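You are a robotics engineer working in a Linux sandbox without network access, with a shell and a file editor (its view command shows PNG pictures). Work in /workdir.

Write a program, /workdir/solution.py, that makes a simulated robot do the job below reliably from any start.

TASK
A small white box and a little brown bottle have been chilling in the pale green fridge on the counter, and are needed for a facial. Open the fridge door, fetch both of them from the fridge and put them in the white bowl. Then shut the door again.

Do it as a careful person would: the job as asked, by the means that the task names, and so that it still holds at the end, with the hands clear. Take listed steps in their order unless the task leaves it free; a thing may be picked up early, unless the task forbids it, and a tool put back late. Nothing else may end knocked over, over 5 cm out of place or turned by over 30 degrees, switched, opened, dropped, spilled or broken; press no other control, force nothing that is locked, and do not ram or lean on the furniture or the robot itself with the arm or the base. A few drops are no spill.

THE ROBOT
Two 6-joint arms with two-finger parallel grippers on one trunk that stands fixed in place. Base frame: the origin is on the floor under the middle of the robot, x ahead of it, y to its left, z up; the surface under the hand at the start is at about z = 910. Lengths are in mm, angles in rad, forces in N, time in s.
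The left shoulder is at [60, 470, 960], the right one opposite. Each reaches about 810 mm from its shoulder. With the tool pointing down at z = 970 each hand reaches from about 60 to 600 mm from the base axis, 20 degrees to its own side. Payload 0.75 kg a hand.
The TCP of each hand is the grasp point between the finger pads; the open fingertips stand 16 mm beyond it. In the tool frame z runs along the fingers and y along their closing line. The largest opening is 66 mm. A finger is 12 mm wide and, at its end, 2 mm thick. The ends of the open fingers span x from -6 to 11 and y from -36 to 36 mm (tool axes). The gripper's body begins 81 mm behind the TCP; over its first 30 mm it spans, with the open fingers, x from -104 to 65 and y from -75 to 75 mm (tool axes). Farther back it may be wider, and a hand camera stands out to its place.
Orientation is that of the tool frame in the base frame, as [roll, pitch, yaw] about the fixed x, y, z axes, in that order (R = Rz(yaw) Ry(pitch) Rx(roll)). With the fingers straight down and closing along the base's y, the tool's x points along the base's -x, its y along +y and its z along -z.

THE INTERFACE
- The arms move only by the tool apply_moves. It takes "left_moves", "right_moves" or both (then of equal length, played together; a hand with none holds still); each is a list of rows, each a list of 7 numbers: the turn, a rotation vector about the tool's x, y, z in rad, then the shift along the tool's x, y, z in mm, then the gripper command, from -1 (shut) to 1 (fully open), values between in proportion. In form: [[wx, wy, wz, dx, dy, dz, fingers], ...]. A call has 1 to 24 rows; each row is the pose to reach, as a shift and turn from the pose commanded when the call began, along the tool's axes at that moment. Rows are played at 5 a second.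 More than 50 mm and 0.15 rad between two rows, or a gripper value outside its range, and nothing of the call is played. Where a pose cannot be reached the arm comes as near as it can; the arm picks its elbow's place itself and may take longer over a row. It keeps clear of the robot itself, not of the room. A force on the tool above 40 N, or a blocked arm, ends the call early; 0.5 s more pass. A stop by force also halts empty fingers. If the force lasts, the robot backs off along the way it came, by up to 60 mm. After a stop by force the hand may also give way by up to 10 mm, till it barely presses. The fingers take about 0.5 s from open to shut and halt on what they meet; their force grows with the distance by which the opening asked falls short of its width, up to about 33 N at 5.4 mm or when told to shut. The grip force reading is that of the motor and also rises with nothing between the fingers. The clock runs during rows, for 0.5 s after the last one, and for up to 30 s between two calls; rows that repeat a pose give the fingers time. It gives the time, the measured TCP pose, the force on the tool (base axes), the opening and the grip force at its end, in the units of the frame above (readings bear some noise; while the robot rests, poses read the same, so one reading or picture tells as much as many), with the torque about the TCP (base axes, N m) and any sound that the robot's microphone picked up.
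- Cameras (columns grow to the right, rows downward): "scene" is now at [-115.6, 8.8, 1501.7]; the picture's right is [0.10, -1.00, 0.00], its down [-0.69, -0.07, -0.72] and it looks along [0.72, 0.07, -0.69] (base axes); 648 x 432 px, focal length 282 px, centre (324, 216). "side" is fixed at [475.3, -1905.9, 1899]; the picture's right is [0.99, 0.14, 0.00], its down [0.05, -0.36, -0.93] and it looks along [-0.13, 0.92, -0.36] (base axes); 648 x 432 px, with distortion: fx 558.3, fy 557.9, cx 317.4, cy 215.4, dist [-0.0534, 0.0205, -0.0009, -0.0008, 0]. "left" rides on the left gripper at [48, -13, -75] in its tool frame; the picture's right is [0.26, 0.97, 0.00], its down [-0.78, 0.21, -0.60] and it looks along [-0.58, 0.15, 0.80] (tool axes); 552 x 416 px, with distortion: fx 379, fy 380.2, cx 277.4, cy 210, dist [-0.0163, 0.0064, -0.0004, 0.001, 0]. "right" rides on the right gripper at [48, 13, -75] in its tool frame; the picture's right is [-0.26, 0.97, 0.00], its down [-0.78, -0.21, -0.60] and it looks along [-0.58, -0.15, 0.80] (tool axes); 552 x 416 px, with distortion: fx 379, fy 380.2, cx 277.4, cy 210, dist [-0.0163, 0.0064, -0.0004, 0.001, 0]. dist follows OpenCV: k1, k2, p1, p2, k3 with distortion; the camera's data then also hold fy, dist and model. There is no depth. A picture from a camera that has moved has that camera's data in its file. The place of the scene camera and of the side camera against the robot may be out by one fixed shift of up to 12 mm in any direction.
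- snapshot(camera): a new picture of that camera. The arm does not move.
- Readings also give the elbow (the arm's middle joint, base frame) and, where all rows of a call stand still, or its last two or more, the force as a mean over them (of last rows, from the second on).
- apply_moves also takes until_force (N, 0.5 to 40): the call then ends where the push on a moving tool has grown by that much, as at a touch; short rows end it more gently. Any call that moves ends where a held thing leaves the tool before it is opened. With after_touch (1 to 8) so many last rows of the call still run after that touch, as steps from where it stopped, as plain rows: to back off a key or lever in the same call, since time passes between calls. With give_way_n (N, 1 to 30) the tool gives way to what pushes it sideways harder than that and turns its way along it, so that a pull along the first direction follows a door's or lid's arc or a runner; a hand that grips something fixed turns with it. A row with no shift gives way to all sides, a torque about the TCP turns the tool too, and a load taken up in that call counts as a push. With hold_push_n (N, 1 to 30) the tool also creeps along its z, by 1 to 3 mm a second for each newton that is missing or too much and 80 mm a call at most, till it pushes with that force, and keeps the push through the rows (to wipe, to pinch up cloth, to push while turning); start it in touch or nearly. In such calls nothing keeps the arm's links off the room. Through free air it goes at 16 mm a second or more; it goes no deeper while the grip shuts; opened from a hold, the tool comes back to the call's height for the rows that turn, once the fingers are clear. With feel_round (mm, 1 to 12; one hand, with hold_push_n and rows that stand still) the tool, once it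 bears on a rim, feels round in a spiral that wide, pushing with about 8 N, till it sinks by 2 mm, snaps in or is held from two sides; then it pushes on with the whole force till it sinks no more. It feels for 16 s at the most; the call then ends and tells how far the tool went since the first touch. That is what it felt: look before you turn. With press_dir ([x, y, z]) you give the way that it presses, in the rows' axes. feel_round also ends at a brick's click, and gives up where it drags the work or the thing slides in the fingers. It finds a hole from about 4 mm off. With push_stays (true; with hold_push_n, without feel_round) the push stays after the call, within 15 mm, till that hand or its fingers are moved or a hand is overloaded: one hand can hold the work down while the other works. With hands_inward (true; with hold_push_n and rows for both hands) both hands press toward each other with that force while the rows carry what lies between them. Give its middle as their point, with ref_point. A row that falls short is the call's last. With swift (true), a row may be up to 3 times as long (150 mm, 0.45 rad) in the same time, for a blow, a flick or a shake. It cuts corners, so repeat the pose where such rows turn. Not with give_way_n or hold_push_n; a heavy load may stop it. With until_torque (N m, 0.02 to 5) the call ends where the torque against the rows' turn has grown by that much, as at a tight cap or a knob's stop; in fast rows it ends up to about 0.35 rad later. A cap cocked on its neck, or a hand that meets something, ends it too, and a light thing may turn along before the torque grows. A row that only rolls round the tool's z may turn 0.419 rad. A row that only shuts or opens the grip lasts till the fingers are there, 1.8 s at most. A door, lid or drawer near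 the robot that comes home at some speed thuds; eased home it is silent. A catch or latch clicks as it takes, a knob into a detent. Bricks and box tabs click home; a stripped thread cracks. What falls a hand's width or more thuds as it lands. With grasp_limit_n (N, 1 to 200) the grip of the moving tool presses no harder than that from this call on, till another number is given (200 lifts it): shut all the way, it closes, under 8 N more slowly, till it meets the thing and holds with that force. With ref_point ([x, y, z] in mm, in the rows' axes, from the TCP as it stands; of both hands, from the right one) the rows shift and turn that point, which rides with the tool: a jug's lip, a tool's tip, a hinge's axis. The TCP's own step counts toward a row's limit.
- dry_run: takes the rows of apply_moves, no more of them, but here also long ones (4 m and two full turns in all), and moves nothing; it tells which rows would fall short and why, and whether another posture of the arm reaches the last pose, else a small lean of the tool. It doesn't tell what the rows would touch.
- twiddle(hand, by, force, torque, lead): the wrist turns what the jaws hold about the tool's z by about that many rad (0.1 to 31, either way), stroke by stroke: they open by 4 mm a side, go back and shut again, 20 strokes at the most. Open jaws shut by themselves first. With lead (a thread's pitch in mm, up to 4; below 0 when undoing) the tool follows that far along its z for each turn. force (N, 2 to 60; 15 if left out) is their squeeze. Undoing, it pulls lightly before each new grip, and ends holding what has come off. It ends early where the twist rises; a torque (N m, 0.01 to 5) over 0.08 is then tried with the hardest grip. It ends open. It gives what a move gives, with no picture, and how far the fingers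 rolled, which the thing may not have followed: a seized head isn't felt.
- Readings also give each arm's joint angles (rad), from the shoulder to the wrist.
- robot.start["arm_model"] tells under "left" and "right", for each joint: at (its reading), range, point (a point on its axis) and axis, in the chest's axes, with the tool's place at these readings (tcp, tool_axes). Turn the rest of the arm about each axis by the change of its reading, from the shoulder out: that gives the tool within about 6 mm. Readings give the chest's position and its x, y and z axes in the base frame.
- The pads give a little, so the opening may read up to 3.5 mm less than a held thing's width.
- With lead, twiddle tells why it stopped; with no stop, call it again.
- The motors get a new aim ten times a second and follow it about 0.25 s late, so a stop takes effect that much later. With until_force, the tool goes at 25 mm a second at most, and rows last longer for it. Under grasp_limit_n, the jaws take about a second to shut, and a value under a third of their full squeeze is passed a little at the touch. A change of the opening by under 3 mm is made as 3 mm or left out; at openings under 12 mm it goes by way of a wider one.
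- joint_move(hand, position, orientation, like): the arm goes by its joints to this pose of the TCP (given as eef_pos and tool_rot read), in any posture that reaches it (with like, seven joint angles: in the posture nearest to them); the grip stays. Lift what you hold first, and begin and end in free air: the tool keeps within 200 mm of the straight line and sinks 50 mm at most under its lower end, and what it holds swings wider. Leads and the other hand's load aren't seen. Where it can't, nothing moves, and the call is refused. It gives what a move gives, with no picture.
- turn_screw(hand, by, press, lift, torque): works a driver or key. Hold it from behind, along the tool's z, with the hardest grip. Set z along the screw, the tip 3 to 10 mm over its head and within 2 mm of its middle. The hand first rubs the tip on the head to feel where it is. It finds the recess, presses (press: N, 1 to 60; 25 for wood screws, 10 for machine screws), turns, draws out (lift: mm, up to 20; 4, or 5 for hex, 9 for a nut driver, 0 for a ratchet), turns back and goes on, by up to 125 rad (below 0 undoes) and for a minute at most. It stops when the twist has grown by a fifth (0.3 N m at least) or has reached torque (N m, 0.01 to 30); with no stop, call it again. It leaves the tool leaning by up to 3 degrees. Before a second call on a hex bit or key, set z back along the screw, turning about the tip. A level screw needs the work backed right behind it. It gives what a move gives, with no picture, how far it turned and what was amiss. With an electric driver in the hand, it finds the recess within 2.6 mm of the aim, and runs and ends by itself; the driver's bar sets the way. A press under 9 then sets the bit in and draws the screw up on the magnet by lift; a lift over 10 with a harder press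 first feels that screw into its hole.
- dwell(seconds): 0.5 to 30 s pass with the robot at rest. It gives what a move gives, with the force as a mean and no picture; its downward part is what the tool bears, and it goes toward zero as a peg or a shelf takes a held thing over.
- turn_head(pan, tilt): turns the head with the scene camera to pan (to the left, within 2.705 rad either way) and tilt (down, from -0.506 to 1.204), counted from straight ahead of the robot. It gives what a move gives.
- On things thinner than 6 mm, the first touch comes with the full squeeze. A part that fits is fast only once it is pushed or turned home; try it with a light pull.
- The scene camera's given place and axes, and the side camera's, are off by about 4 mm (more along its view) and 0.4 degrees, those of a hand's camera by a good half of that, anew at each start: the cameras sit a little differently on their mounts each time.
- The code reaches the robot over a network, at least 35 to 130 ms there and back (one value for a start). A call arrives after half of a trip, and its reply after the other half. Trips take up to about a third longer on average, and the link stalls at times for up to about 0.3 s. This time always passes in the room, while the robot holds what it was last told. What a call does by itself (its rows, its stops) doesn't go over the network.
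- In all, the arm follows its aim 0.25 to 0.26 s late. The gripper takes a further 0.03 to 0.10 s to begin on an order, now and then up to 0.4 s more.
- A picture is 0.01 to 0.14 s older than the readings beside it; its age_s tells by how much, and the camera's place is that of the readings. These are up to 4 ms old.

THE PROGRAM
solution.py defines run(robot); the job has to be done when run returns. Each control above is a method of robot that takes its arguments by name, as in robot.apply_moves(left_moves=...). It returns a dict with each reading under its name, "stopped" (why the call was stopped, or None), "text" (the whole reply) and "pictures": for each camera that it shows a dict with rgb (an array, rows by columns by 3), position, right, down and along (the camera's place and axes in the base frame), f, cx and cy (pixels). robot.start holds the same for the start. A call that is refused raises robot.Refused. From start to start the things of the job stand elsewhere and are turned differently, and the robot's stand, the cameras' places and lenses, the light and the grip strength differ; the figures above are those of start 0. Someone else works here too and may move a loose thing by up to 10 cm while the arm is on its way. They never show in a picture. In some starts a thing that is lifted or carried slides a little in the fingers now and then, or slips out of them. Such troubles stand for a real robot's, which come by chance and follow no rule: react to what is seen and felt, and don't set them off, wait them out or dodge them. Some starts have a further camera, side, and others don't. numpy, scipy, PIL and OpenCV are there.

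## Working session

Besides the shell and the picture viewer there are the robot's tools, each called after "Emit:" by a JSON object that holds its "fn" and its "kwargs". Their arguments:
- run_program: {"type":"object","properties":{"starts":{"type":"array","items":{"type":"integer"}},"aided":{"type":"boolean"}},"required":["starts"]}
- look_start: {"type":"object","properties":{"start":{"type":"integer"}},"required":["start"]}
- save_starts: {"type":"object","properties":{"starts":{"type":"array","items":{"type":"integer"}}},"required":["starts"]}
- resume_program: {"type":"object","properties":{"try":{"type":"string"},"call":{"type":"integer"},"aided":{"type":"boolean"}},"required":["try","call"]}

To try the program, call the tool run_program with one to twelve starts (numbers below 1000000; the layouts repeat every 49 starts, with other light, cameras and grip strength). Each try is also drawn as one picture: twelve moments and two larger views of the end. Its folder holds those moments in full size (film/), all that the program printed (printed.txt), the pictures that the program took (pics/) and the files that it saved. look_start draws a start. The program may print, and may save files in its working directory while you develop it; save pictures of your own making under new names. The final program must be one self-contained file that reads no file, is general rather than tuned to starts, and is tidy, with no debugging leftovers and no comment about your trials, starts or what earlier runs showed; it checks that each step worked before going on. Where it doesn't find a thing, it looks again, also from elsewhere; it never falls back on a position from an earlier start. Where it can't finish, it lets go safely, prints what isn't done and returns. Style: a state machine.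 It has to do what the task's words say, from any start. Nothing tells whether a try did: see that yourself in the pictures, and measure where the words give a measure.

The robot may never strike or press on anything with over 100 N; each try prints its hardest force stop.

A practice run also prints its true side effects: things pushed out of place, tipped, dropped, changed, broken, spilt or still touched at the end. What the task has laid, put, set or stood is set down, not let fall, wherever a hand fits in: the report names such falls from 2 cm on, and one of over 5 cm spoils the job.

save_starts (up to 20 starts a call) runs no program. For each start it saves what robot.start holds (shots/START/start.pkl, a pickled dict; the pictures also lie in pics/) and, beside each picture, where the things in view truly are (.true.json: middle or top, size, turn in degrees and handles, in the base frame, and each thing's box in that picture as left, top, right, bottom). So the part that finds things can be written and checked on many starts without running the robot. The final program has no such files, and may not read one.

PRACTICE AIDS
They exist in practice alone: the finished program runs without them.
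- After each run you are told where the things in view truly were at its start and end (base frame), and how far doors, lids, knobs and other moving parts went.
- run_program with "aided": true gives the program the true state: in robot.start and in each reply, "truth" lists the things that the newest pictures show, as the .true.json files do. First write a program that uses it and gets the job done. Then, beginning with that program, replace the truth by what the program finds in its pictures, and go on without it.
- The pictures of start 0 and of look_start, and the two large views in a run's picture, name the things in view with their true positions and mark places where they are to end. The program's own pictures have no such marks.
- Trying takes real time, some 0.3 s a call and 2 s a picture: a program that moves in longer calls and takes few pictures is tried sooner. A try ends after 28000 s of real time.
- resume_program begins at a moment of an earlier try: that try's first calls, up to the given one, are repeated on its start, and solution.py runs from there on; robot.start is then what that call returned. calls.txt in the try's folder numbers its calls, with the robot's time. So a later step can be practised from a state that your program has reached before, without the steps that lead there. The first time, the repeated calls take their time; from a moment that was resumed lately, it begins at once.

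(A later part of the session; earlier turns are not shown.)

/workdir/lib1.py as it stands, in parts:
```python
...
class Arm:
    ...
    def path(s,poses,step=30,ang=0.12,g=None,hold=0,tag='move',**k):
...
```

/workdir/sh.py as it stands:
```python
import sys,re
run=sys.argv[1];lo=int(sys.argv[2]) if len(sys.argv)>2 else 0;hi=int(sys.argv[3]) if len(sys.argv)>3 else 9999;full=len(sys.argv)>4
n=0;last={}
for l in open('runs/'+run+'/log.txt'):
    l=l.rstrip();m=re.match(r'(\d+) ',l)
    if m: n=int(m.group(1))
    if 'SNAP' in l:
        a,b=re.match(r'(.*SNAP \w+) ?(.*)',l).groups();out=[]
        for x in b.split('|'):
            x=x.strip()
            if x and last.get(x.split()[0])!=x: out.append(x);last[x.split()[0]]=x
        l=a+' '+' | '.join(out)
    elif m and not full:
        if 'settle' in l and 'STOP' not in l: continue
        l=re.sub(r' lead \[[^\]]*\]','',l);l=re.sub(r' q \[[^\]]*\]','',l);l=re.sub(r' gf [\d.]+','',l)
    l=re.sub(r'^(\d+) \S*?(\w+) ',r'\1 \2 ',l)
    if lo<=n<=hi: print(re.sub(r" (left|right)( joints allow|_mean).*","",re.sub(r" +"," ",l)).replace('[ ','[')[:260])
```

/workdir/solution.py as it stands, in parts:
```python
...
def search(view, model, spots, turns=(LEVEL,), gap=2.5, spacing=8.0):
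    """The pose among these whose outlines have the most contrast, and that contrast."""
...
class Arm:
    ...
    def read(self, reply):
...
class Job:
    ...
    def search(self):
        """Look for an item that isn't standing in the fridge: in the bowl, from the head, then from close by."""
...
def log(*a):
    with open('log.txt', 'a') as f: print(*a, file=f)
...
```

Emit:
{"fn": "run_program", "kwargs": {"starts": [15,1289,161,5,41,3,3097,3033,3067,3091,3140,3101]}}

```text
start 15: the program ran to its end; ended at 193 s after 164 calls; force stops 0; side effects: none; picture: runs/062_start15/film.png
truly, at the start (base frame, mm): skincare fridge door middle [513.0, -49.0, 1070.0], turned to 0.0 degrees (shut 0.0, open 115.0); manicure soak bowl middle [378.0, 132.0, 938.0], turned 133.0 degrees; coconut oil bottle middle [480.0, 510.0, 979.0], turned -90.0 degrees; cooling globe middle [450.0, 410.0, 972.0], turned 90.0 degrees; almond oil bottle middle [480.0, 610.0, 979.0], turned -90.0 degrees; cooling globe middle [570.0, 410.0, 972.0], turned 90.0 degrees; teal wax pot middle [450.0, 730.0, 954.0], turned 90.0 degrees; skincare fridge power switch middle [580.0, -189.0, 960.0], turned to -10.0 degrees (shut -10.0, open 10.0); jade roller stone middle [600.0, 295.0, 921.0], turned to 1.6 degrees (shut 0.0, open 360.0); skincare fridge middle [670.0, -50.0, 1065.0], turned -90.0 degrees; massage oil warmer power switch middle [676.0, 555.0, 945.0], turned to -10.0 degrees (shut -10.0, open 10.0)
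truly, at the end (base frame, mm): skincare fridge door middle [513.0, -53.0, 1070.0], turned to 0.0 degrees (shut 0.0, open 115.0); lavender oil bottle middle [394.0, 126.0, 961.0], turned 83.0 degrees; manicure soak bowl middle [375.0, 137.0, 938.0], turned 132.0 degrees; eye gel box middle [354.0, 134.0, 966.0], turned 93.0 degrees; cooling globe middle [450.0, 410.0, 972.0], turned 90.0 degrees; coconut oil bottle middle [480.0, 510.0, 979.0], turned -90.0 degrees; almond oil bottle middle [480.0, 610.0, 979.0], turned -90.0 degrees; cooling globe middle [570.0, 410.0, 972.0], turned 90.0 degrees; teal wax pot middle [450.0, 730.0, 954.0], turned 90.0 degrees
truly, parts that move: skincare fridge door turns from 0 (shut) to 115 (open) degrees: 0 at the start, 0 to 96.1 on the way, 0 at the end; skincare fridge power switch turns from -10 (shut) to 10 (open) degrees: -10 at the start, -10 to -10 on the way, -10 at the end; jade roller stone turns from 0 (shut) to 360 (open) degrees: 1.6 at the start, 1.6 to 1.6 on the way, 1.6 at the end; massage oil warmer power switch turns from -10 (shut) to 10 (open) degrees: -10 at the start, -10 to -10 on the way, -10 at the end
Both are in the bowl and the door is shut.

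start 1289: the program ran to its end; ended at 202 s after 170 calls; force stops 0; side effects: none; picture: runs/062_start1289/film.png
truly, at the start (base frame, mm): skincare fridge door middle [513.0, -49.0, 1070.0], turned to 0.0 degrees (shut 0.0, open 115.0); manicure soak bowl middle [378.0, 132.0, 938.0], turned 133.0 degrees; coconut oil bottle middle [480.0, 510.0, 979.0], turned -90.0 degrees; cooling globe middle [450.0, 410.0, 972.0], turned 90.0 degrees; almond oil bottle middle [480.0, 610.0, 979.0], turned -90.0 degrees; skincare fridge power switch middle [580.0, -189.0, 960.0], turned to -10.0 degrees (shut -10.0, open 10.0); cooling globe middle [570.0, 410.0, 972.0], turned 90.0 degrees; teal wax pot middle [450.0, 730.0, 954.0], turned 90.0 degrees; skincare fridge middle [670.0, -50.0, 1065.0], turned -90.0 degrees; jade roller stone middle [600.0, 295.0, 921.0], turned to 1.6 degrees (shut 0.0, open 360.0)
truly, at the end (base frame, mm): skincare fridge door middle [512.0, -51.0, 1070.0], turned to 0.0 degrees (shut 0.0, open 115.0); lavender oil bottle middle [397.0, 134.0, 961.0], turned 90.0 degrees; manicure soak bowl middle [376.0, 143.0, 938.0], turned 137.0 degrees; eye gel box middle [355.0, 140.0, 966.0], turned 97.0 degrees; cooling globe middle [450.0, 410.0, 972.0], turned 90.0 degrees; coconut oil bottle middle [480.0, 510.0, 979.0], turned -90.0 degrees; almond oil bottle middle [480.0, 610.0, 979.0], turned -90.0 degrees; cooling globe middle [570.0, 410.0, 972.0], turned 90.0 degrees; teal wax pot middle [450.0, 730.0, 954.0], turned 90.0 degrees
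truly, parts that move: skincare fridge door turns from 0 (shut) to 115 (open) degrees: 0 at the start, 0 to 98.4 on the way, 0 at the end; skincare fridge power switch turns from -10 (shut) to 10 (open) degrees: -10 at the start, -10 to -10 on the way, -10 at the end; jade roller stone turns from 0 (shut) to 360 (open) degrees: 1.6 at the start, 1.6 to 1.6 on the way, 1.6 at the end
Both are in the bowl and the door is shut.

start 161: the program ran to its end; ended at 178 s after 147 calls; force stops 0; side effects: none; picture: runs/062_start161/film.png
truly, at the start (base frame, mm): skincare fridge door middle [513.0, -49.0, 1070.0], turned to 0.0 degrees (shut 0.0, open 115.0); manicure soak bowl middle [420.0, 167.0, 938.0], turned -175.0 degrees; skincare fridge power switch middle [580.0, -189.0, 960.0], turned to -10.0 degrees (shut -10.0, open 10.0); cooling globe middle [450.0, 410.0, 972.0], turned 90.0 degrees; skincare fridge middle [670.0, -50.0, 1065.0], turned -90.0 degrees; jade roller middle [600.0, 233.0, 918.0], turned 180.0 degrees
truly, at the end (base frame, mm): skincare fridge door middle [512.0, -49.0, 1070.0], turned to 0.0 degrees (shut 0.0, open 115.0); lavender oil bottle middle [442.0, 153.0, 961.0], turned 95.0 degrees; manicure soak bowl middle [420.0, 167.0, 938.0], turned -175.0 degrees; eye gel box middle [403.0, 159.0, 966.0], turned 104.0 degrees; cooling globe middle [450.0, 410.0, 972.0], turned 90.0 degrees; coconut oil bottle middle [480.0, 510.0, 979.0], turned -90.0 degrees; almond oil bottle middle [480.0, 610.0, 979.0], turned -90.0 degrees; cooling globe middle [570.0, 410.0, 972.0], turned 90.0 degrees; teal wax pot middle [450.0, 730.0, 954.0], turned 90.0 degrees
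truly, parts that move: skincare fridge door turns from 0 (shut) to 115 (open) degrees: 0 at the start, 0 to 97.1 on the way, 0 at the end; skincare fridge power switch turns from -10 (shut) to 10 (open) degrees: -10 at the start, -10 to -10 on the way, -10 at the end; jade roller stone turns from 0 (shut) to 360 (open) degrees: 1.6 at the start, 1.6 to 1.6 on the way, 1.6 at the end
Both are in the bowl and the door is shut.

start 5: the program ran to its end; ended at 169 s after 144 calls; force stops 0; side effects: none; picture: runs/062_start5/film.png
truly, at the start (base frame, mm): skincare fridge door middle [463.0, -49.0, 1070.0], turned to 0.0 degrees (shut 0.0, open 115.0); manicure soak bowl middle [414.0, 183.0, 938.0], turned 96.0 degrees; coconut oil bottle middle [430.0, 510.0, 979.0], turned -90.0 degrees; cooling globe middle [400.0, 410.0, 972.0], turned 90.0 degrees; almond oil bottle middle [430.0, 610.0, 979.0], turned -90.0 degrees; cooling globe middle [520.0, 410.0, 972.0], turned 90.0 degrees; skincare fridge power switch middle [530.0, -189.0, 960.0], turned to -10.0 degrees (shut -10.0, open 10.0); teal wax pot middle [400.0, 730.0, 954.0], turned 90.0 degrees; jade roller stone middle [550.0, 295.0, 921.0], turned to 1.6 degrees (shut 0.0, open 360.0); massage oil warmer power switch middle [626.0, 555.0, 945.0], turned to -10.0 degrees (shut -10.0, open 10.0); skincare fridge middle [620.0, -50.0, 1065.0], turned -90.0 degrees; jade roller middle [550.0, 233.0, 918.0], turned -180.0 degrees; massage oil warmer middle [680.0, 550.0, 965.0], turned -90.0 degrees
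truly, at the end (base frame, mm): skincare fridge door middle [461.0, -48.0, 1070.0], turned to 0.0 degrees (shut 0.0, open 115.0); lavender oil bottle middle [435.0, 180.0, 960.0], turned 86.0 degrees; manicure soak bowl middle [414.0, 183.0, 938.0], turned 96.0 degrees; eye gel box middle [395.0, 185.0, 966.0], turned 78.0 degrees; coconut oil bottle middle [430.0, 510.0, 979.0], turned -90.0 degrees; cooling globe middle [400.0, 410.0, 972.0], turned 90.0 degrees; almond oil bottle middle [430.0, 610.0, 979.0], turned -90.0 degrees; cooling globe middle [520.0, 410.0, 972.0], turned 90.0 degrees; teal wax pot middle [400.0, 730.0, 954.0], turned 90.0 degrees; jade roller stone middle [550.0, 295.0, 921.0], turned to 1.6 degrees (shut 0.0, open 360.0); skincare fridge power switch middle [528.0, -188.0, 960.0], turned to -10.0 degrees (shut -10.0, open 10.0)
truly, parts that move: skincare fridge door turns from 0 (shut) to 115 (open) degrees: 0 at the start, 0 to 94.9 on the way, 0 at the end; skincare fridge power switch turns from -10 (shut) to 10 (open) degrees: -10 at the start, -10 to -10 on the way, -10 at the end; jade roller stone turns from 0 (shut) to 360 (open) degrees: 1.6 at the start, 1.6 to 1.6 on the way, 1.6 at the end; massage oil warmer power switch turns from -10 (shut) to 10 (open) degrees: -10 at the start, -10 to -10 on the way, -10 at the end
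Both are in the bowl and the door is shut.

start 41: the program ran to its end; ended at 178 s after 143 calls; force stops 0; side effects: none; picture: runs/062_start41/film.png
truly, at the start (base frame, mm): skincare fridge door middle [463.0, -49.0, 1070.0], turned to 0.0 degrees (shut 0.0, open 115.0); manicure soak bowl middle [300.0, 212.0, 938.0], turned 47.0 degrees; cooling globe middle [400.0, 410.0, 972.0], turned 90.0 degrees; skincare fridge middle [620.0, -50.0, 1065.0], turned -90.0 degrees; jade roller middle [550.0, 233.0, 918.0], turned 180.0 degrees; jade roller stone middle [550.0, 295.0, 921.0], turned to 1.6 degrees (shut 0.0, open 360.0)
truly, at the end (base frame, mm): skincare fridge door middle [462.0, -50.0, 1070.0], turned to 0.0 degrees (shut 0.0, open 115.0); lavender oil bottle middle [317.0, 203.0, 960.0], turned 81.0 degrees; manicure soak bowl middle [300.0, 212.0, 938.0], turned 47.0 degrees; eye gel box middle [281.0, 216.0, 966.0], turned 74.0 degrees; coconut oil bottle middle [430.0, 510.0, 979.0], turned -90.0 degrees; cooling globe middle [400.0, 410.0, 972.0], turned 90.0 degrees; almond oil bottle middle [430.0, 610.0, 979.0], turned -90.0 degrees; cooling globe middle [520.0, 410.0, 972.0], turned 90.0 degrees; teal wax pot middle [400.0, 730.0, 954.0], turned 90.0 degrees; jade roller stone middle [550.0, 295.0, 921.0], turned to 1.6 degrees (shut 0.0, open 360.0)
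truly, parts that move: skincare fridge door turns from 0 (shut) to 115 (open) degrees: 0 at the start, 0 to 97.8 on the way, 0 at the end; jade roller stone turns from 0 (shut) to 360 (open) degrees: 1.6 at the start, 1.6 to 1.6 on the way, 1.6 at the end; skincare fridge power switch turns from -10 (shut) to 10 (open) degrees: -10 at the start, -10 to -10 on the way, -10 at the end
Both are in the bowl and the door is shut.

start 3: the program ran to its end; ended at 179 s after 147 calls; force stops 0; side effects: none; picture: runs/062_start3/film.png
truly, at the start (base frame, mm): skincare fridge door middle [463.0, -49.0, 1070.0], turned to 0.0 degrees (shut 0.0, open 115.0); manicure soak bowl middle [388.0, 195.0, 938.0], turned 4.0 degrees; skincare fridge power switch middle [530.0, -189.0, 960.0], turned to -10.0 degrees (shut -10.0, open 10.0); skincare fridge middle [620.0, -50.0, 1065.0], turned -90.0 degrees; jade roller middle [550.0, 233.0, 918.0], turned 180.0 degrees; cooling globe middle [400.0, 410.0, 972.0], turned 90.0 degrees; jade roller stone middle [550.0, 295.0, 921.0], turned to 1.6 degrees (shut 0.0, open 360.0)
truly, at the end (base frame, mm): skincare fridge door middle [462.0, -50.0, 1070.0], turned to 0.0 degrees (shut 0.0, open 115.0); lavender oil bottle middle [407.0, 183.0, 960.0], turned 89.0 degrees; manicure soak bowl middle [388.0, 195.0, 938.0], turned 4.0 degrees; eye gel box middle [369.0, 196.0, 966.0], turned 82.0 degrees; coconut oil bottle middle [430.0, 510.0, 979.0], turned -90.0 degrees; cooling globe middle [400.0, 410.0, 972.0], turned 90.0 degrees; almond oil bottle middle [430.0, 610.0, 979.0], turned -90.0 degrees; cooling globe middle [520.0, 410.0, 972.0], turned 90.0 degrees; teal wax pot middle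 [400.0, 730.0, 954.0], turned 90.0 degrees; jade roller stone middle [550.0, 295.0, 921.0], turned to 1.6 degrees (shut 0.0, open 360.0); skincare fridge power switch middle [530.0, -189.0, 960.0], turned to -10.0 degrees (shut -10.0, open 10.0)
truly, parts that move: skincare fridge door turns from 0 (shut) to 115 (open) degrees: 0 at the start, 0 to 96.5 on the way, 0 at the end; skincare fridge power switch turns from -10 (shut) to 10 (open) degrees: -10 at the start, -10 to -10 on the way, -10 at the end; jade roller stone turns from 0 (shut) to 360 (open) degrees: 1.6 at the start, 1.6 to 1.6 on the way, 1.6 at the end; massage oil warmer power switch turns from -10 (shut) to 10 (open) degrees: -10 at the start, -10 to -10 on the way, -10 at the end
Both are in the bowl and the door is shut.

start 3097: the program ran to its end; ended at 183 s after 148 calls; force stops 0; side effects: none; picture: runs/062_start3097/film.png
truly, at the start (base frame, mm): skincare fridge door middle [463.0, -149.0, 1070.0], turned to 0.0 degrees (shut 0.0, open 115.0); manicure soak bowl middle [345.0, 131.0, 938.0], turned 146.0 degrees; almond oil bottle middle [430.0, 510.0, 979.0], turned -90.0 degrees; coconut oil bottle middle [430.0, 410.0, 979.0], turned -90.0 degrees; cooling globe middle [400.0, 310.0, 972.0], turned 90.0 degrees; teal wax pot middle [400.0, 630.0, 954.0], turned 90.0 degrees; skincare fridge power switch middle [530.0, -289.0, 960.0], turned to -10.0 degrees (shut -10.0, open 10.0); cooling globe middle [520.0, 310.0, 972.0], turned 90.0 degrees; massage oil warmer power switch middle [626.0, 455.0, 945.0], turned to -10.0 degrees (shut -10.0, open 10.0); skincare fridge middle [620.0, -150.0, 1065.0], turned -90.0 degrees; massage oil warmer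 middle [680.0, 450.0, 965.0], turned -90.0 degrees; top right warming counter drawer middle [478.0, 604.0, 779.0], slid to 0.0 (shut 0.0, open 475.0); jade roller stone middle [550.0, 195.0, 921.0], turned to 1.6 degrees (shut 0.0, open 360.0)
truly, at the end (base frame, mm): skincare fridge door middle [459.0, -143.0, 1070.0], turned to 0.0 degrees (shut 0.0, open 115.0); lavender oil bottle middle [367.0, 124.0, 961.0], turned 87.0 degrees; manicure soak bowl middle [345.0, 131.0, 938.0], turned 146.0 degrees; eye gel box middle [334.0, 149.0, 966.0], turned 111.0 degrees; coconut oil bottle middle [430.0, 410.0, 979.0], turned -90.0 degrees; almond oil bottle middle [430.0, 510.0, 979.0], turned -90.0 degrees; cooling globe middle [400.0, 310.0, 972.0], turned 90.0 degrees; teal wax pot middle [400.0, 630.0, 954.0], turned 90.0 degrees; skincare fridge power switch middle [522.0, -284.0, 960.0], turned to -10.0 degrees (shut -10.0, open 10.0); cooling globe middle [520.0, 310.0, 972.0], turned 90.0 degrees; massage oil warmer power switch middle [626.0, 455.0, 945.0], turned to -10.0 degrees (shut -10.0, open 10.0)
truly, parts that move: skincare fridge door turns from 0 (shut) to 115 (open) degrees: 0 at the start, 0 to 98.3 on the way, 0 at the end; skincare fridge power switch turns from -10 (shut) to 10 (open) degrees: -10 at the start, -10 to -10 on the way, -10 at the end; massage oil warmer power switch turns from -10 (shut) to 10 (open) degrees: -10 at the start, -10 to -10 on the way, -10 at the end; top right warming counter drawer slides from 0 (shut) to 475 (open) mm: 0 at the start, 0 to 0 on the way, 0 at the end; jade roller stone turns from 0 (shut) to 360 (open) degrees: 1.6 at the start, 1.6 to 1.6 on the way, 1.6 at the end
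Both are in the bowl and the door is shut.

start 3033: the program ran to its end; ended at 212 s after 184 calls; force stops 10, the hardest at 40 N; side effects: none; picture: runs/062_start3033/film.png
truly, at the start (base frame, mm): skincare fridge door middle [513.0, -99.0, 1070.0], turned to 0.0 degrees (shut 0.0, open 115.0); manicure soak bowl middle [376.0, 141.0, 938.0], turned -4.0 degrees; coconut oil bottle middle [480.0, 460.0, 979.0], turned -90.0 degrees; almond oil bottle middle [480.0, 560.0, 979.0], turned -90.0 degrees; cooling globe middle [450.0, 360.0, 972.0], turned 90.0 degrees; teal wax pot middle [450.0, 680.0, 954.0], turned 90.0 degrees; cooling globe middle [570.0, 360.0, 972.0], turned 90.0 degrees; massage oil warmer power switch middle [676.0, 505.0, 945.0], turned to -10.0 degrees (shut -10.0, open 10.0); skincare fridge middle [670.0, -100.0, 1065.0], turned -90.0 degrees; jade roller stone middle [600.0, 245.0, 921.0], turned to 1.6 degrees (shut 0.0, open 360.0)
truly, at the end (base frame, mm): skincare fridge door middle [472.0, -88.0, 1070.0], turned to 0.0 degrees (shut 0.0, open 115.0); manicure soak bowl middle [376.0, 141.0, 938.0], turned -4.0 degrees; coconut oil bottle middle [480.0, 460.0, 979.0], turned -90.0 degrees; cooling globe middle [450.0, 360.0, 972.0], turned 90.0 degrees; almond oil bottle middle [480.0, 560.0, 979.0], turned -90.0 degrees; teal wax pot middle [450.0, 680.0, 954.0], turned 90.0 degrees; cooling globe middle [570.0, 360.0, 972.0], turned 90.0 degrees
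truly, parts that move: skincare fridge door turns from 0 (shut) to 115 (open) degrees: 0 at the start, 0 to 0.1 on the way, 0 at the end; massage oil warmer power switch turns from -10 (shut) to 10 (open) degrees: -10 at the start, -10 to -10 on the way, -10 at the end; jade roller stone turns from 0 (shut) to 360 (open) degrees: 1.6 at the start, 1.6 to 1.6 on the way, 1.6 at the end
open_door: the left arm was stopped: stopped in row 3 (left hand): the force on the tool passed its limit at 40 N (the readings are from after the stop); the commanded pose is now the measured one
open_door: the left arm was stopped: stopped in row 8 (left hand): the force on the tool passed its limit at 40 N (the readings are from after the stop); the commanded pose is now the measured one
open_door: the left arm was stopped: stopped in row 8 (left hand): the force on the tool passed its limit at 40 N (the readings are from after the stop); the commanded pose is now the measured one
open_door: the left arm was stopped: stopped in row 8 (left hand): the force on the tool passed its limit at 40 N (the readings are from after the stop); the commanded pose is now the measured one
shut_door: the door has not clicked shut
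shut_door: the door has not clicked shut
Not done: the bottle is not in the bowl; the box is not in the bowl; the door may not be shut

start 3067: the program ran to its end; ended at 182 s after 151 calls; force stops 1, the hardest at 40 N; side effects: none; picture: runs/062_start3067/film.png
truly, at the start (base frame, mm): skincare fridge door middle [513.0, -99.0, 1070.0], turned to 0.0 degrees (shut 0.0, open 115.0); manicure soak bowl middle [405.0, 193.0, 938.0], turned -114.0 degrees; coconut oil bottle middle [480.0, 460.0, 979.0], turned -90.0 degrees; almond oil bottle middle [480.0, 560.0, 979.0], turned -90.0 degrees; cooling globe middle [450.0, 360.0, 972.0], turned 90.0 degrees; teal wax pot middle [450.0, 680.0, 954.0], turned 90.0 degrees; cooling globe middle [570.0, 360.0, 972.0], turned 90.0 degrees; skincare fridge middle [670.0, -100.0, 1065.0], turned -90.0 degrees; massage oil warmer power switch middle [676.0, 505.0, 945.0], turned to -10.0 degrees (shut -10.0, open 10.0); jade roller stone middle [600.0, 245.0, 921.0], turned to 1.6 degrees (shut 0.0, open 360.0)
truly, at the end (base frame, mm): skincare fridge door middle [503.0, -82.0, 1070.0], turned to 0.0 degrees (shut 0.0, open 115.0); lavender oil bottle middle [427.0, 188.0, 961.0], turned 96.0 degrees; manicure soak bowl middle [405.0, 193.0, 938.0], turned -114.0 degrees; eye gel box middle [388.0, 187.0, 966.0], turned 111.0 degrees; coconut oil bottle middle [480.0, 460.0, 979.0], turned -90.0 degrees; cooling globe middle [450.0, 360.0, 972.0], turned 90.0 degrees; almond oil bottle middle [480.0, 560.0, 979.0], turned -90.0 degrees; teal wax pot middle [450.0, 680.0, 954.0], turned 90.0 degrees; cooling globe middle [570.0, 360.0, 972.0], turned 90.0 degrees
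truly, parts that move: skincare fridge door turns from 0 (shut) to 115 (open) degrees: 0 at the start, 0 to 100.9 on the way, 0 at the end; massage oil warmer power switch turns from -10 (shut) to 10 (open) degrees: -10 at the start, -10 to -10 on the way, -10 at the end; jade roller stone turns from 0 (shut) to 360 (open) degrees: 1.6 at the start, 1.6 to 1.6 on the way, 1.6 at the end; skincare fridge power switch turns from -10 (shut) to 10 (open) degrees: -10 at the start, -10 to -10 on the way, -10 at the end
Both are in the bowl and the door is shut.

start 3091: the program ran to its end; ended at 199 s after 165 calls; force stops 0; side effects: none; picture: runs/062_start3091/film.png
truly, at the start (base frame, mm): skincare fridge door middle [513.0, 51.0, 1070.0], turned to 0.0 degrees (shut 0.0, open 115.0); manicure soak bowl middle [412.0, 376.0, 938.0], turned 51.0 degrees; jade roller middle [600.0, 333.0, 918.0], turned 180.0 degrees; skincare fridge middle [670.0, 50.0, 1065.0], turned -90.0 degrees; cooling globe middle [450.0, 510.0, 972.0], turned 90.0 degrees; jade roller stone middle [600.0, 395.0, 921.0], turned to 1.6 degrees (shut 0.0, open 360.0)
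truly, at the end (base frame, mm): skincare fridge door middle [512.0, 51.0, 1070.0], turned to 0.0 degrees (shut 0.0, open 115.0); lavender oil bottle middle [434.0, 382.0, 960.0], turned 117.0 degrees; manicure soak bowl middle [412.0, 376.0, 938.0], turned 51.0 degrees; eye gel box middle [397.0, 369.0, 966.0], turned 108.0 degrees; cooling globe middle [450.0, 510.0, 972.0], turned 90.0 degrees; coconut oil bottle middle [480.0, 610.0, 979.0], turned -90.0 degrees; cooling globe middle [570.0, 510.0, 972.0], turned 90.0 degrees; almond oil bottle middle [480.0, 710.0, 979.0], turned -90.0 degrees; jade roller stone middle [600.0, 395.0, 921.0], turned to 1.6 degrees (shut 0.0, open 360.0)
truly, parts that move: skincare fridge door turns from 0 (shut) to 115 (open) degrees: 0 at the start, 0 to 94.2 on the way, 0 at the end; jade roller stone turns from 0 (shut) to 360 (open) degrees: 1.6 at the start, 1.6 to 1.6 on the way, 1.6 at the end; massage oil warmer power switch turns from -10 (shut) to 10 (open) degrees: -10 at the start, -10 to -10 on the way, -10 at the end
Both are in the bowl and the door is shut.

start 3140: the program ran to its end; ended at 202 s after 168 calls; force stops 0; side effects: none; picture: runs/062_start3140/film.png
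truly, at the start (base frame, mm): skincare fridge door middle [513.0, 51.0, 1070.0], turned to 0.0 degrees (shut 0.0, open 115.0); manicure soak bowl middle [412.0, 376.0, 938.0], turned 51.0 degrees; cooling globe middle [450.0, 510.0, 972.0], turned 90.0 degrees; jade roller middle [600.0, 333.0, 918.0], turned 180.0 degrees
truly, at the end (base frame, mm): skincare fridge door middle [511.0, 51.0, 1070.0], turned to 0.0 degrees (shut 0.0, open 115.0); lavender oil bottle middle [433.0, 376.0, 960.0], turned 116.0 degrees; manicure soak bowl middle [412.0, 376.0, 938.0], turned 51.0 degrees; eye gel box middle [396.0, 369.0, 966.0], turned 107.0 degrees; cooling globe middle [450.0, 510.0, 972.0], turned 90.0 degrees; coconut oil bottle middle [480.0, 610.0, 979.0], turned -90.0 degrees; cooling globe middle [570.0, 510.0, 972.0], turned 90.0 degrees; almond oil bottle middle [480.0, 710.0, 979.0], turned -90.0 degrees; jade roller stone middle [600.0, 395.0, 921.0], turned to 1.6 degrees (shut 0.0, open 360.0)
truly, parts that move: skincare fridge door turns from 0 (shut) to 115 (open) degrees: 0 at the start, 0 to 99.2 on the way, 0 at the end; jade roller stone turns from 0 (shut) to 360 (open) degrees: 1.6 at the start, 1.6 to 1.6 on the way, 1.6 at the end; massage oil warmer power switch turns from -10 (shut) to 10 (open) degrees: -10 at the start, -10 to -10 on the way, -10 at the end
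Both are in the bowl and the door is shut.

start 3101: the program ran to its end; ended at 178 s after 145 calls; force stops 0; side effects: none; picture: runs/062_start3101/film.png
truly, at the start (base frame, mm): skincare fridge door middle [513.0, -49.0, 1070.0], turned to 0.0 degrees (shut 0.0, open 115.0); manicure soak bowl middle [420.0, 167.0, 938.0], turned -175.0 degrees; skincare fridge power switch middle [580.0, -189.0, 960.0], turned to -10.0 degrees (shut -10.0, open 10.0); cooling globe middle [450.0, 410.0, 972.0], turned 90.0 degrees; skincare fridge middle [670.0, -50.0, 1065.0], turned -90.0 degrees; jade roller middle [600.0, 233.0, 918.0], turned 180.0 degrees
truly, at the end (base frame, mm): skincare fridge door middle [510.0, -48.0, 1070.0], turned to 0.0 degrees (shut 0.0, open 115.0); lavender oil bottle middle [437.0, 154.0, 960.0], turned 73.0 degrees; manicure soak bowl middle [420.0, 167.0, 938.0], turned -175.0 degrees; eye gel box middle [404.0, 159.0, 966.0], turned 98.0 degrees; cooling globe middle [450.0, 410.0, 972.0], turned 90.0 degrees; coconut oil bottle middle [480.0, 510.0, 979.0], turned -90.0 degrees; almond oil bottle middle [480.0, 610.0, 979.0], turned -90.0 degrees; cooling globe middle [570.0, 410.0, 972.0], turned 90.0 degrees; teal wax pot middle [450.0, 730.0, 954.0], turned 90.0 degrees
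truly, parts that move: skincare fridge door turns from 0 (shut) to 115 (open) degrees: 0 at the start, 0 to 99.9 on the way, 0 at the end; skincare fridge power switch turns from -10 (shut) to 10 (open) degrees: -10 at the start, -10 to -10 on the way, -10 at the end; jade roller stone turns from 0 (shut) to 360 (open) degrees: 1.6 at the start, 1.6 to 1.6 on the way, 1.6 at the end
Both are in the bowl and the door is shut.
```

```bash
cd /workdir && python3 sh.py 062_start3033 10 100 | grep -v "SNAP" | cut -c1-170 | head -120
```

```text
10 travel l t12 at [281.7 294.4 1193. ] err [1.7 -5.6 -7. ] F [0.7 -2.3 -8.3] w 66.1
== clear_way
 lack -52.4
== open_door
11 joint_move l t14 at [258.7 450.2 1200.5] err [-21.3 150.2 0.5] F [-6.5 -0.6 -14.2] w 66.1
 far look 230 leeway 17
12 sight_handle l t17 at [349.7 207.4 1078.1] err [-1.3 0.6 3.1] F [0.5 0.4 6.8] w 66.1
 handle far [-3.8 -10.5 0.9] q1.29
14 sight_handle l t20 at [425.8 83.9 1107.3] err [-0.8 3.1 -6.2] F [-12.5 11. -3.9] w 66.1
 handle near [-6.6 -10.4 0.1] q1.29 shift [-5.7 -11.7 0.1]
17 sight_handle l t23 at [442.3 51. 1092. ] err [-0.8 0.9 -1.6] F [-11.9 12.4 -4.6] w 66.1
 handle near [-5.5 -10.5 1.5] q1.29 shift [-5. -11.2 1.2]
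19 take_handle l t24 at [456.7 25.1 1074.7] err [-0.5 0.3 -2.5] F [-12.3 12.8 -3.3] w 26.9
21 take_handle l t26 at [468.3 5.7 1064.9] err [-0.4 -0.7 0.2] F [-12.7 14.6 -3.3] w 26.9
22 grip l t27 at [472.2 7.2 1064.9] err [3.5 0.8 0.2] F [-9.3 9.5 0.3] w 10.5
 anchor [1. 0.8 0. ] shift [-3.9 -10.4 1.2] angle 0.0
 see_cabinet [730.5 -92.9 910. ] -2.2 q0.20 s0.04
24 draw_steadily l t28 at [472.2 6.8 1065.1] err [1.3 -1.9 0.4] F [10.5 -10.6 4.4] w 9.8
 advance -0.0 R 14.9 T -0.8 draw 2.0 swivel 0.0
25 draw_steadily l t29 at [472.5 6.7 1064.9] err [4.3 -0.7 0.2] F [15.1 -10.7 5.7] w 9.8
 advance -0.3 R 18.0 T -4.2 draw 2.9 swivel -0.3
26 draw_steadily l t30 at [472.5 6.7 1064.9] err [6.9 0.7 0.2] F [15. -9.6 5.1] w 9.8
 advance -0.3 R 17.1 T -4.8 draw 3.4 swivel -0.5
27 draw_steadily l t31 at [472.6 6.5 1064.8] err [9.7 1.7 0.1] F [20. -15.6 8.4] w 9.8
 advance -0.4 R 25.0 T -4.6 draw 4.4 swivel -0.8
28 draw_steadily l t32 at [472.6 6.5 1064.7] err [11.8 3.7 0. ] F [22.4 -14.9 8.3] w 9.8
 advance -0.4 R 26.0 T -6.8 draw 4.2 swivel -1.1
29 draw_steadily l t32 at [472.4 6.4 1064.8] err [13.7 5.5 0.1] F [22.6 -14.5 8.8] w 9.8
 advance -0.2 R 25.9 T -7.2 draw 4.2 swivel -1.3
30 draw_steadily l t33 at [472.3 6.5 1064.8] err [15.9 7.3 0.1] F [21.1 -11.2 5.1] w 9.8
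 advance -0.1 R 22.4 T -8.3 draw 4.3 swivel -1.6
31 draw_steadily l t34 at [472.1 6.4 1064.8] err [18.6 8.2 0.1] F [25.3 -14.4 7.2] w 9.8
 advance 0.1 R 27.6 T -9.3 draw 5.3 swivel -1.9
32 draw_steadily l t35 at [472.1 6.4 1064.8] err [21. 9.8 0.1] F [28.7 -15.2 7.8] w 9.8
 advance 0.1 R 30.4 T -11.3 draw 5.7 swivel -2.1
33 draw_steadily l t36 at [471.8 6.3 1065. ] err [23. 11.4 0.3] F [24.4 -11.8 5.6] w 9.8
 advance 0.4 R 25.0 T -10.4 draw 5.8 swivel -2.4
34 draw_steadily l t37 at [471.7 6.3 1064.9] err [25.9 12.2 0.2] F [33.2 -15.8 8.3] w 9.8
 advance 0.5 R 33.9 T -14.3 draw 7.1 swivel -2.7
35 draw_steadily l t37 at [471.6 6.3 1065. ] err [27.8 14.2 0.3] F [26.4 -10.6 3.3] w 9.8
 advance 0.6 R 25.5 T -12.7 draw 6.8 swivel -2.9
36 draw_steadily l t39 at [472.1 6.4 1065. ] err [31.2 15.2 0.3] F [7. -6.6 1.8] w 9.8 STOP stopped in row 1 (left hand): the force on the tool passed its limit at 40 N (
 advance 0.1 R 9.6 T -0.8 draw 8.0 swivel -3.2
37 draw_steadily l t40 at [471.4 6.3 1065. ] err [29.6 16.2 0.3] F [26.7 -9.2 -2.9] w 9.8
 advance 0.8 R 24.6 T -13.8 draw 6.5 swivel -3.2
38 draw_steadily l t41 at [471.2 6.3 1065. ] err [32.4 17. 0.3] F [35. -14.9 -0.5] w 9.4
 advance 1.0 R 34.4 T -16.2 draw 7.7 swivel -3.5
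39 draw_steadily l t41 at [470. 5.9 1065. ] err [33.1 18.8 0.3] F [29.1 -11.5 0.1] w 9.4
 advance 2.2 R 27.9 T -14.1 draw 7.2 swivel -3.7
40 draw_steadily l t42 at [469.1 5.1 1065.1] err [34.9 19.2 0.4] F [36.8 -13.6 0.9] w 9.4
 advance 3.1 R 34.6 T -18.4 draw 7.8 swivel -4.0
41 draw_steadily l t43 at [466.1 3.6 1065. ] err [33.6 20.1 0.3] F [33.9 -13.9 2.4] w 9.4
 advance 6.1 R 32.9 T -16.1 draw 7.0 swivel -4.3
42 draw_steadily l t44 at [461.9 0.7 1064.8] err [31.6 19.2 0.1] F [26.3 -7.1 -4.1] w 9.4
 advance 10.3 R 22.8 T -14.9 draw 6.7 swivel -4.5
43 draw_steadily l t45 at [456.1 -3.2 1065.1] err [29. 15.9 0.4] F [26.5 -9.1 -1.1] w 9.4
 advance 16.1 R 24.4 T -13.7 draw 8.2 swivel -4.8
44 draw_steadily l t46 at [456.5 -2.8 1065. ] err [20.8 8.6 0.4] F [26.8 -16.3 0.1] w 9.1
45 draw_steadily l t47 at [456.2 -1.6 1064.7] err [16.9 1.7 0.1] F [-7.4 6.2 -3.9] w 9.1 STOP stopped in row 2 (left hand): the force on the tool passed its limit at 40 N
46 unlatch l t48 at [455.6 0.5 1064.6] err [16.7 -0.7 -0. ] F [-0.5 -1. -0.9] w 9.1 STOP stopped in row 3 (left hand): the force on the tool passed its limit at 40 N (the
 see_cabinet [729.2 -88.4 910. ] -1.7 q0.21 s0.04
 see_bowl [380.5 152.5 910. ] q1.00 s0.70
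 slid 4.8 came 16.6
48 swing l t50 at [451.4 2.1 1064.5] err [89.1 35.4 0. ] F [-10.4 10.5 -3.2] w 9.1 STOP stopped in row 3 (left hand): the force on the tool passed its limit at 40 N (the 
!! open_door: the left arm was stopped: stopped in row 3 (left hand): the force on the tool passed its limit at 40 N (the readings are from after the stop); the commanded
== regain_door
49 relax l t50 at [451.4 2.1 1064.4] err [0. 0. 10.8] F [-10.1 10.5 -2.6] w 9.1
50 grip l t53 at [451. 1.5 1064.5] err [-0.4 -0.6 10.9] F [2.7 -4.3 4.1] w 31.8
51 leave_handle l t55 at [365.7 106.5 1177.9] err [3.7 -3.3 6.9] F [11.1 -10.3 4.9] w 32.2
52 joint_move l t58 at [264.6 448.3 1196.2] err [-97.4 338.5 25.2] F [1.3 -2.2 -8.8] w 32.2
53 travel l t59 at [263.7 448.9 1196.7] err [3.7 -1.1 -3.3] F [0.7 1.9 1.2] w 66.1
54 travel r t60 at [260.3 -449.8 1203.7] err [0.3 0.2 3.7] F [0.2 0.9 1.4] w 66.1
 see_door [499.4 -223.5 909.9] 5.2 q0.66 free [491.2 -221.7 910. ] 2.6 q0.68
 see_bowl [380.5 152.4 910. ] q1.00 s0.70
== clear_way
 lack -53.3
== open_door
56 travel l t61 at [263.7 448.9 1196.7] err [3.7 -1.1 -3.3] F [-0.4 0.8 0.4] w 66.1
 far look 230 leeway 16
57 sight_handle l t64 at [350.3 206.6 1078.8] err [0.8 1.8 3.8] F [-0.9 2.3 6.7] w 66.1
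 handle far [-27.4 -14.8 1.8] q1.31
59 sight_handle l t66 at [401.9 80.4 1106. ] err [-1.1 4. -7.5] F [-9.9 12.1 -4.4] w 66.1
 handle near [-27.3 -19.1 0.1] q1.25 shift [-29.4 -16.1 0.1]
62 sight_handle l t69 at [418.6 46.6 1092.3] err [-0.8 0.9 -1.3] F [-11.2 12.5 -4.1] w 66.1
 handle near [-30.5 -13.8 -0.2] q1.16 shift [-29. -15.8 -0.1]
64 take_handle l t70 at [432.7 20.9 1074.8] err [-0.6 0.7 -1.1] F [-11.1 13.3 -3.3] w 26.9
65 take_handle l t72 at [443.2 2.6 1062.1] err [-1.5 0.8 -1.3] F [-12. 13.3 -2.5] w 26.9
66 grip l t73 at [447.2 4.2 1062.3] err [2.5 2.4 -1.1] F [-8.7 13.7 -0.9] w 11.5
 anchor [0. 2.4 0. ] shift [-28.9 -13.4 -0.1] angle 0.0
 see_cabinet [729.9 -91.8 910. ] -2.1 q0.15 s0.03
68 tug l t74 at [435.7 9.9 1062.2] err [23.7 -1.9 -1.2] F [-22.1 19.9 -6. ] w 11.5 STOP stopped in row 1 (left hand): the force on the tool passed its limit at 40 N (the 
69 unlatch l t75 at [436.5 9.6 1062. ] err [22.6 11.4 -1.3] F [1.6 10.8 -8.4] w 11.2
 see_cabinet [731.3 -126.8 910. ] -1.3 q0.16 s0.04
 see_bowl [380.4 152.7 910. ] q1.00 s0.69
 slid 35.0 came 10.7
71 swing l t78 at [435.3 -5. 1062.9] err [-11.9 -9.2 -0.5] F [-0.9 1.9 4.3] w 9.1 STOP stopped in row 8 (left hand): the force on the tool passed its limit at 40 N (the r
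!! open_door: the left arm was stopped: stopped in row 8 (left hand): the force on the tool passed its limit at 40 N (the readings are from after the stop); the commanded
== regain_door
72 relax l t79 at [435.3 -4.9 1062.9] err [0. 0.1 10. ] F [-0.3 0.6 3.9] w 9.1
73 grip l t80 at [433. -6.5 1062.7] err [-2.3 -1.5 9.8] F [-4. 2.5 -1.2] w 31.8
74 leave_handle l t83 at [361.9 102.5 1174.9] err [2.5 -5.2 5.3] F [10.8 -11.8 5.5] w 32.2
75 travel l t86 at [259.5 448.4 1200.7] err [-0.5 -1.6 0.7] F [0.6 -1.2 -9.4] w 66.1
76 travel l t87 at [259.1 449.7 1200.9] err [-0.9 -0.3 0.9] F [0.8 -1.6 -9.2] w 66.1
77 travel r t88 at [260.4 -449.8 1203.7] err [0.4 0.2 3.7] F [-0.1 0.2 -0.4] w 66.1
 see_door [500.6 -222.9 909.9] 9.4 q0.30 free [478.1 -225.5 910. ] 2.8 q0.61
 see_cabinet [628.6 -110. 910. ] -7.1 q0.41 s0.15
 see_bowl [380.5 152.3 910. ] q1.00 s0.70
== clear_way
 lack -49.8
== open_door
79 travel l t89 at [258.9 449.8 1201.6] err [-1.1 -0.2 1.6] F [1. -1. -7.4] w 66.1
 far look 230 leeway 12
80 sight_handle l t92 at [298.8 202.3 1087.8] err [-1.8 3.8 12.8] F [0.4 1.9 7.6] w 66.1
 handle far [-18.5 -15.2 -0.6] q1.27
82 sight_handle l t94 at [384.7 77.8 1118.7] err [-3.3 5. 5.2] F [-9. 10.9 -5. ] w 66.1
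 handle near [-20.7 -15.9 -0.4] q1.23 shift [-20.4 -16.5 -0.3]
86 sight_handle l t98 at [405.3 38.7 1094.3] err [0.8 -3.3 1.1] F [-7.8 8.5 -0.7] w 66.1
 handle near [-20.4 -16.5 0.2] q1.11 shift [-20.4 -16.5 0.1]
90 take_handle l t102 at [416.3 19.3 1074.7] err [-1.6 3.1 -1.4] F [-11.3 12.7 -2.3] w 26.9
92 take_handle l t104 at [429.5 0.4 1064. ] err [0.2 2.6 0.4] F [-11. 13.3 -3. ] w 26.9
```

View /workdir/runs/062_start3033/film.png

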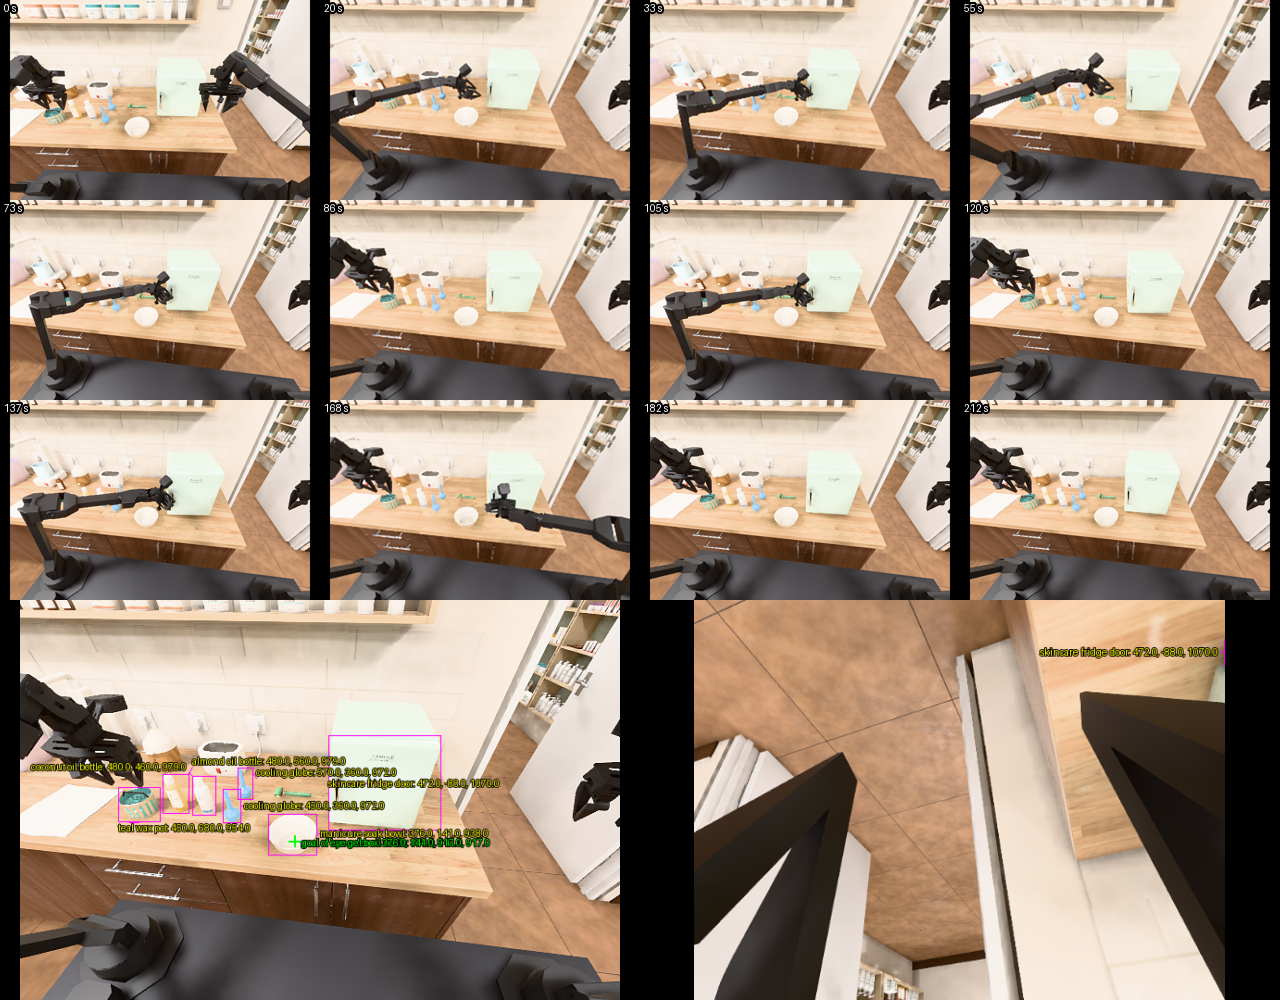

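```bash
cd /workdir && cat > /tmp/st3.py <<'E'
import glob,re,os,collections
R=collections.defaultdict(list)
for d in sorted(glob.glob('runs/0[3-6]*_start*')):
    f=d+'/log.txt'
    if not os.path.exists(f): continue
    T=open(f).read()
    F=[[float(x) for x in m.split()] for m in re.findall(r'draw_steadily l .* F \[([^\]]*)\]',T)]
    adv=re.findall(r'advance (\S+) R (\S+) T (\S+)',T)
    if not adv: continue
    s=int(d.split('start')[1])
    fr=re.search(r'fridge \[([^\]]*)\]',T).group(1).split()
    k=max(range(len(adv)),key=lambda i:F[i][0])
    R[s%49].append((s,len(adv),round(F[k][0]),round(F[k][1]),T.count('tug l'),round(float(fr[0])/50)*50,round(float(fr[1])/50)*50))
for L in sorted(R): print(L,R[L][0][5:],' '.join('%d:n%d,F%d%s'%(r[0],r[1],r[2],'T%d'%r[4] if r[4] else '') for r in sorted(R[L])))
E
python3 /tmp/st3.py | cut -c1-260; grep -ril "brace\|hold_push" --include=*.py . | grep -v "^./runs" | head; grep -l "brace\|hold_push" runs/*/solution.py | sed 's/_start.*//' | sort -u | tr '\n' ' '
```

```text
./src_023/d_job.py
./src_019/d_job.py
./src_026/d_job.py
./e3.py
./x2.py
runs/006 runs/018 runs/019 runs/020 runs/021 runs/022 runs/023 runs/024 runs/025 runs/026 Traceback (most recent call last):
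  File "/tmp/st3.py", line 13, in <module>
    R[s%49].append((s,len(adv),round(F[k][0]),round(F[k][1]),T.count('tug l'),round(float(fr[0])/50)*50,round(float(fr[1])/50)*50))
                                                                                    ~~~~~^^^^^^^
ValueError: could not convert string to float: '620,'
```

```bash
cd /workdir && sed -i "s/fr=re.search(r'fridge \\\\\[(\[^\\\\\]\]\*)\\\\\]',T).group(1).split()/fr=re.search(r'fridge \\\\[([^\\\\]]*)\\\\]',T).group(1).replace(',',' ').split()/" /tmp/st3.py; grep -n "fr=" /tmp/st3.py; python3 /tmp/st3.py | cut -c1-220; grep -n -i -A32 "def brace\|def steady\|def hold_" src_026/d_job.py | head -90; grep -n -i "brace" src_026/d_job.py
```

```text
11:    fr=re.search(r'fridge \[([^\]]*)\]',T).group(1).replace(',',' ').split()
0 (600, -50) 147:n13,F28
1 (650, 0) 148:n12,F29
2 (600, -50) 2:n13,F28 394:n11,F28
3 (600, -50) 3:n13,F29 3:n14,F31 3:n14,F32 395:n14,F30
4 (650, 50) 4:n17,F34 151:n14,F30 3091:n14,F33 3140:n15,F33
5 (600, -50) 5:n11,F27 5:n11,F29 5:n12,F29
8 (700, 50) 8:n18,F35 8:n18,F36 106:n20,F37 155:n16,F33 351:n17,F34 351:n17,F36
9 (650, 0) 9:n13,F30 9:n13,F32 352:n13,F28
10 (600, -150) 10:n11,F27 108:n11,F27 108:n12,F26 108:n13,F26 1186:n11,F26 1186:n12,F28 1186:n13,F29 3048:n11,F27 3097:n12,F28
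11 (650, -50) 11:n13,F30
12 (600, -50) 12:n11,F27 12:n12,F28
13 (600, -50) 13:n11,F28 405:n11,F27 405:n11,F28
14 (650, -50) 14:n18,F34 161:n14,F31 161:n15,F32 3101:n16,F34
15 (650, -50) 15:n13,F33 15:n16,F35 15:n16,F36 15:n17,F33 15:n17,F34 1289:n11,F29 1289:n12,F29 3004:n13,F30
16 (650, 0) 16:n14,F33
17 (700, 0) 17:n14,F30 164:n16,F34
19 (650, 50) 19:n16,F34 166:n15,F32
20 (650, 0) 118:n13,F31 216:n16,F35 216:n17,F34
21 (600, -50) 21:n14,F31 21:n14,F34 413:n14,F35 413:n15,F30
23 (750, 0) 23:n13,F29 23:n14,F27
24 (600, -50) 24:n14,F33 318:n13,F28
25 (700, 0) 25:n18,F34
26 (700, 50) 124:n18,F37 124:n19,F35 124:n20,F36T1 173:n13,F32
27 (600, -50) 27:n12,F28 27:n12,F29 27:n12,F29
28 (600, -50) 175:n11,F27
29 (650, -100) 29:n16,F32 29:n16,F35 127:n14,F31 127:n14,F34 1450:n13,F29 1450:n13,F31 1450:n13,F31 2038:n13,F29 3018:n13,F31 3067:n16,F32
30 (600, -50) 30:n13,F30
31 (650, 0) 325:n12,F29 374:n14,F32
32 (600, -50) 32:n12,F28 32:n14,F30
33 (650, 0) 33:n13,F31 180:n14,F31
35 (600, -50) 378:n14,F32
36 (700, 50) 36:n14,F34 36:n14,F34 36:n15,F32 36:n15,F33 330:n16,F34
40 (700, 50) 40:n20,F37 89:n14,F31 138:n14,F32 187:n15,F32
41 (600, -50) 41:n13,F31 41:n13,F31
42 (600, -50) 1561:n13,F30
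44 (650, -100) 44:n15,F32 44:n15,F34 142:n14,F30 142:n15,F33 142:n19,F32 436:n18,F34 3033:n20,F37T3
45 (600, -50) 45:n14,F29 45:n14,F30 45:n14,F30
46 (600, -50) 46:n14,F31
48 (700, 50) 146:n13,F29 146:n13,F31 195:n20,F37 244:n14,F29 244:n15,F32 342:n20,F38T1
353:    def hold_fridge(self):
354-        """Lay the left hand's shut fingers on the edge of the fridge's top and bear down a little, so that it stays put."""
355-        arm = self.left
356-        spot = self.fridge.at((-85, 114, 350)) + flat(arm.shift)
357-        rots = [tool(bearing(spot - arm.shoulder) - 10, pitch) for pitch in (20, 15, 10, 5)]
358-        rot = next((rot for rot in rots if arm.stretch(spot, rot) < 585), rots[-1])
359-        arm.park()
360-        self.on_top = arm
361-        arm.follow([(spot - flat(rot[:, 2]) * 170 + UP * 25, rot), (spot + UP * 20, rot), (spot, rot)], step=40, opening=0)
362-        arm.move(spot, rest=19, hold_push_n=16 if self.tries['catch'] else 12, press_dir=(-UP @ rot).tolist(), push_stays=True)
363-        if arm.pos[2] < COUNTER + 303:
364-            arm.shift = arm.shift - self.fridge.rot[:, 1] * 20
365-            raise Trouble('the fingers missed the top of the fridge')
366-
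367-    def release_fridge(self):
368-        arm, self.on_top = self.on_top, None
369-        if arm:
370-            above = arm.goal + UP * 110
371-            arm.try_follow([(above, arm.goal_rot), (above - flat(arm.goal_rot[:, 2]) * 170, arm.goal_rot)])
372-            arm.joint_move(*arm.home)
373-
374-    def swing(self, arm, angle):
375-        while abs(angle - self.angle) > 0.1:
376-            end = self.angle + np.clip(angle - self.angle, -32, 32)
377-            arm.follow([self.door_grip(arm, a) for a in np.linspace(self.angle, end, 9)[1:]], step=25)
378-            self.angle = end
379-            self.check_handle(arm)
380-
381-    def press_home(self, arm):
382-        soft = self.soft_way(arm)
383-        for k in range(13):
384-            if arm.heard_click:
385-                break
```

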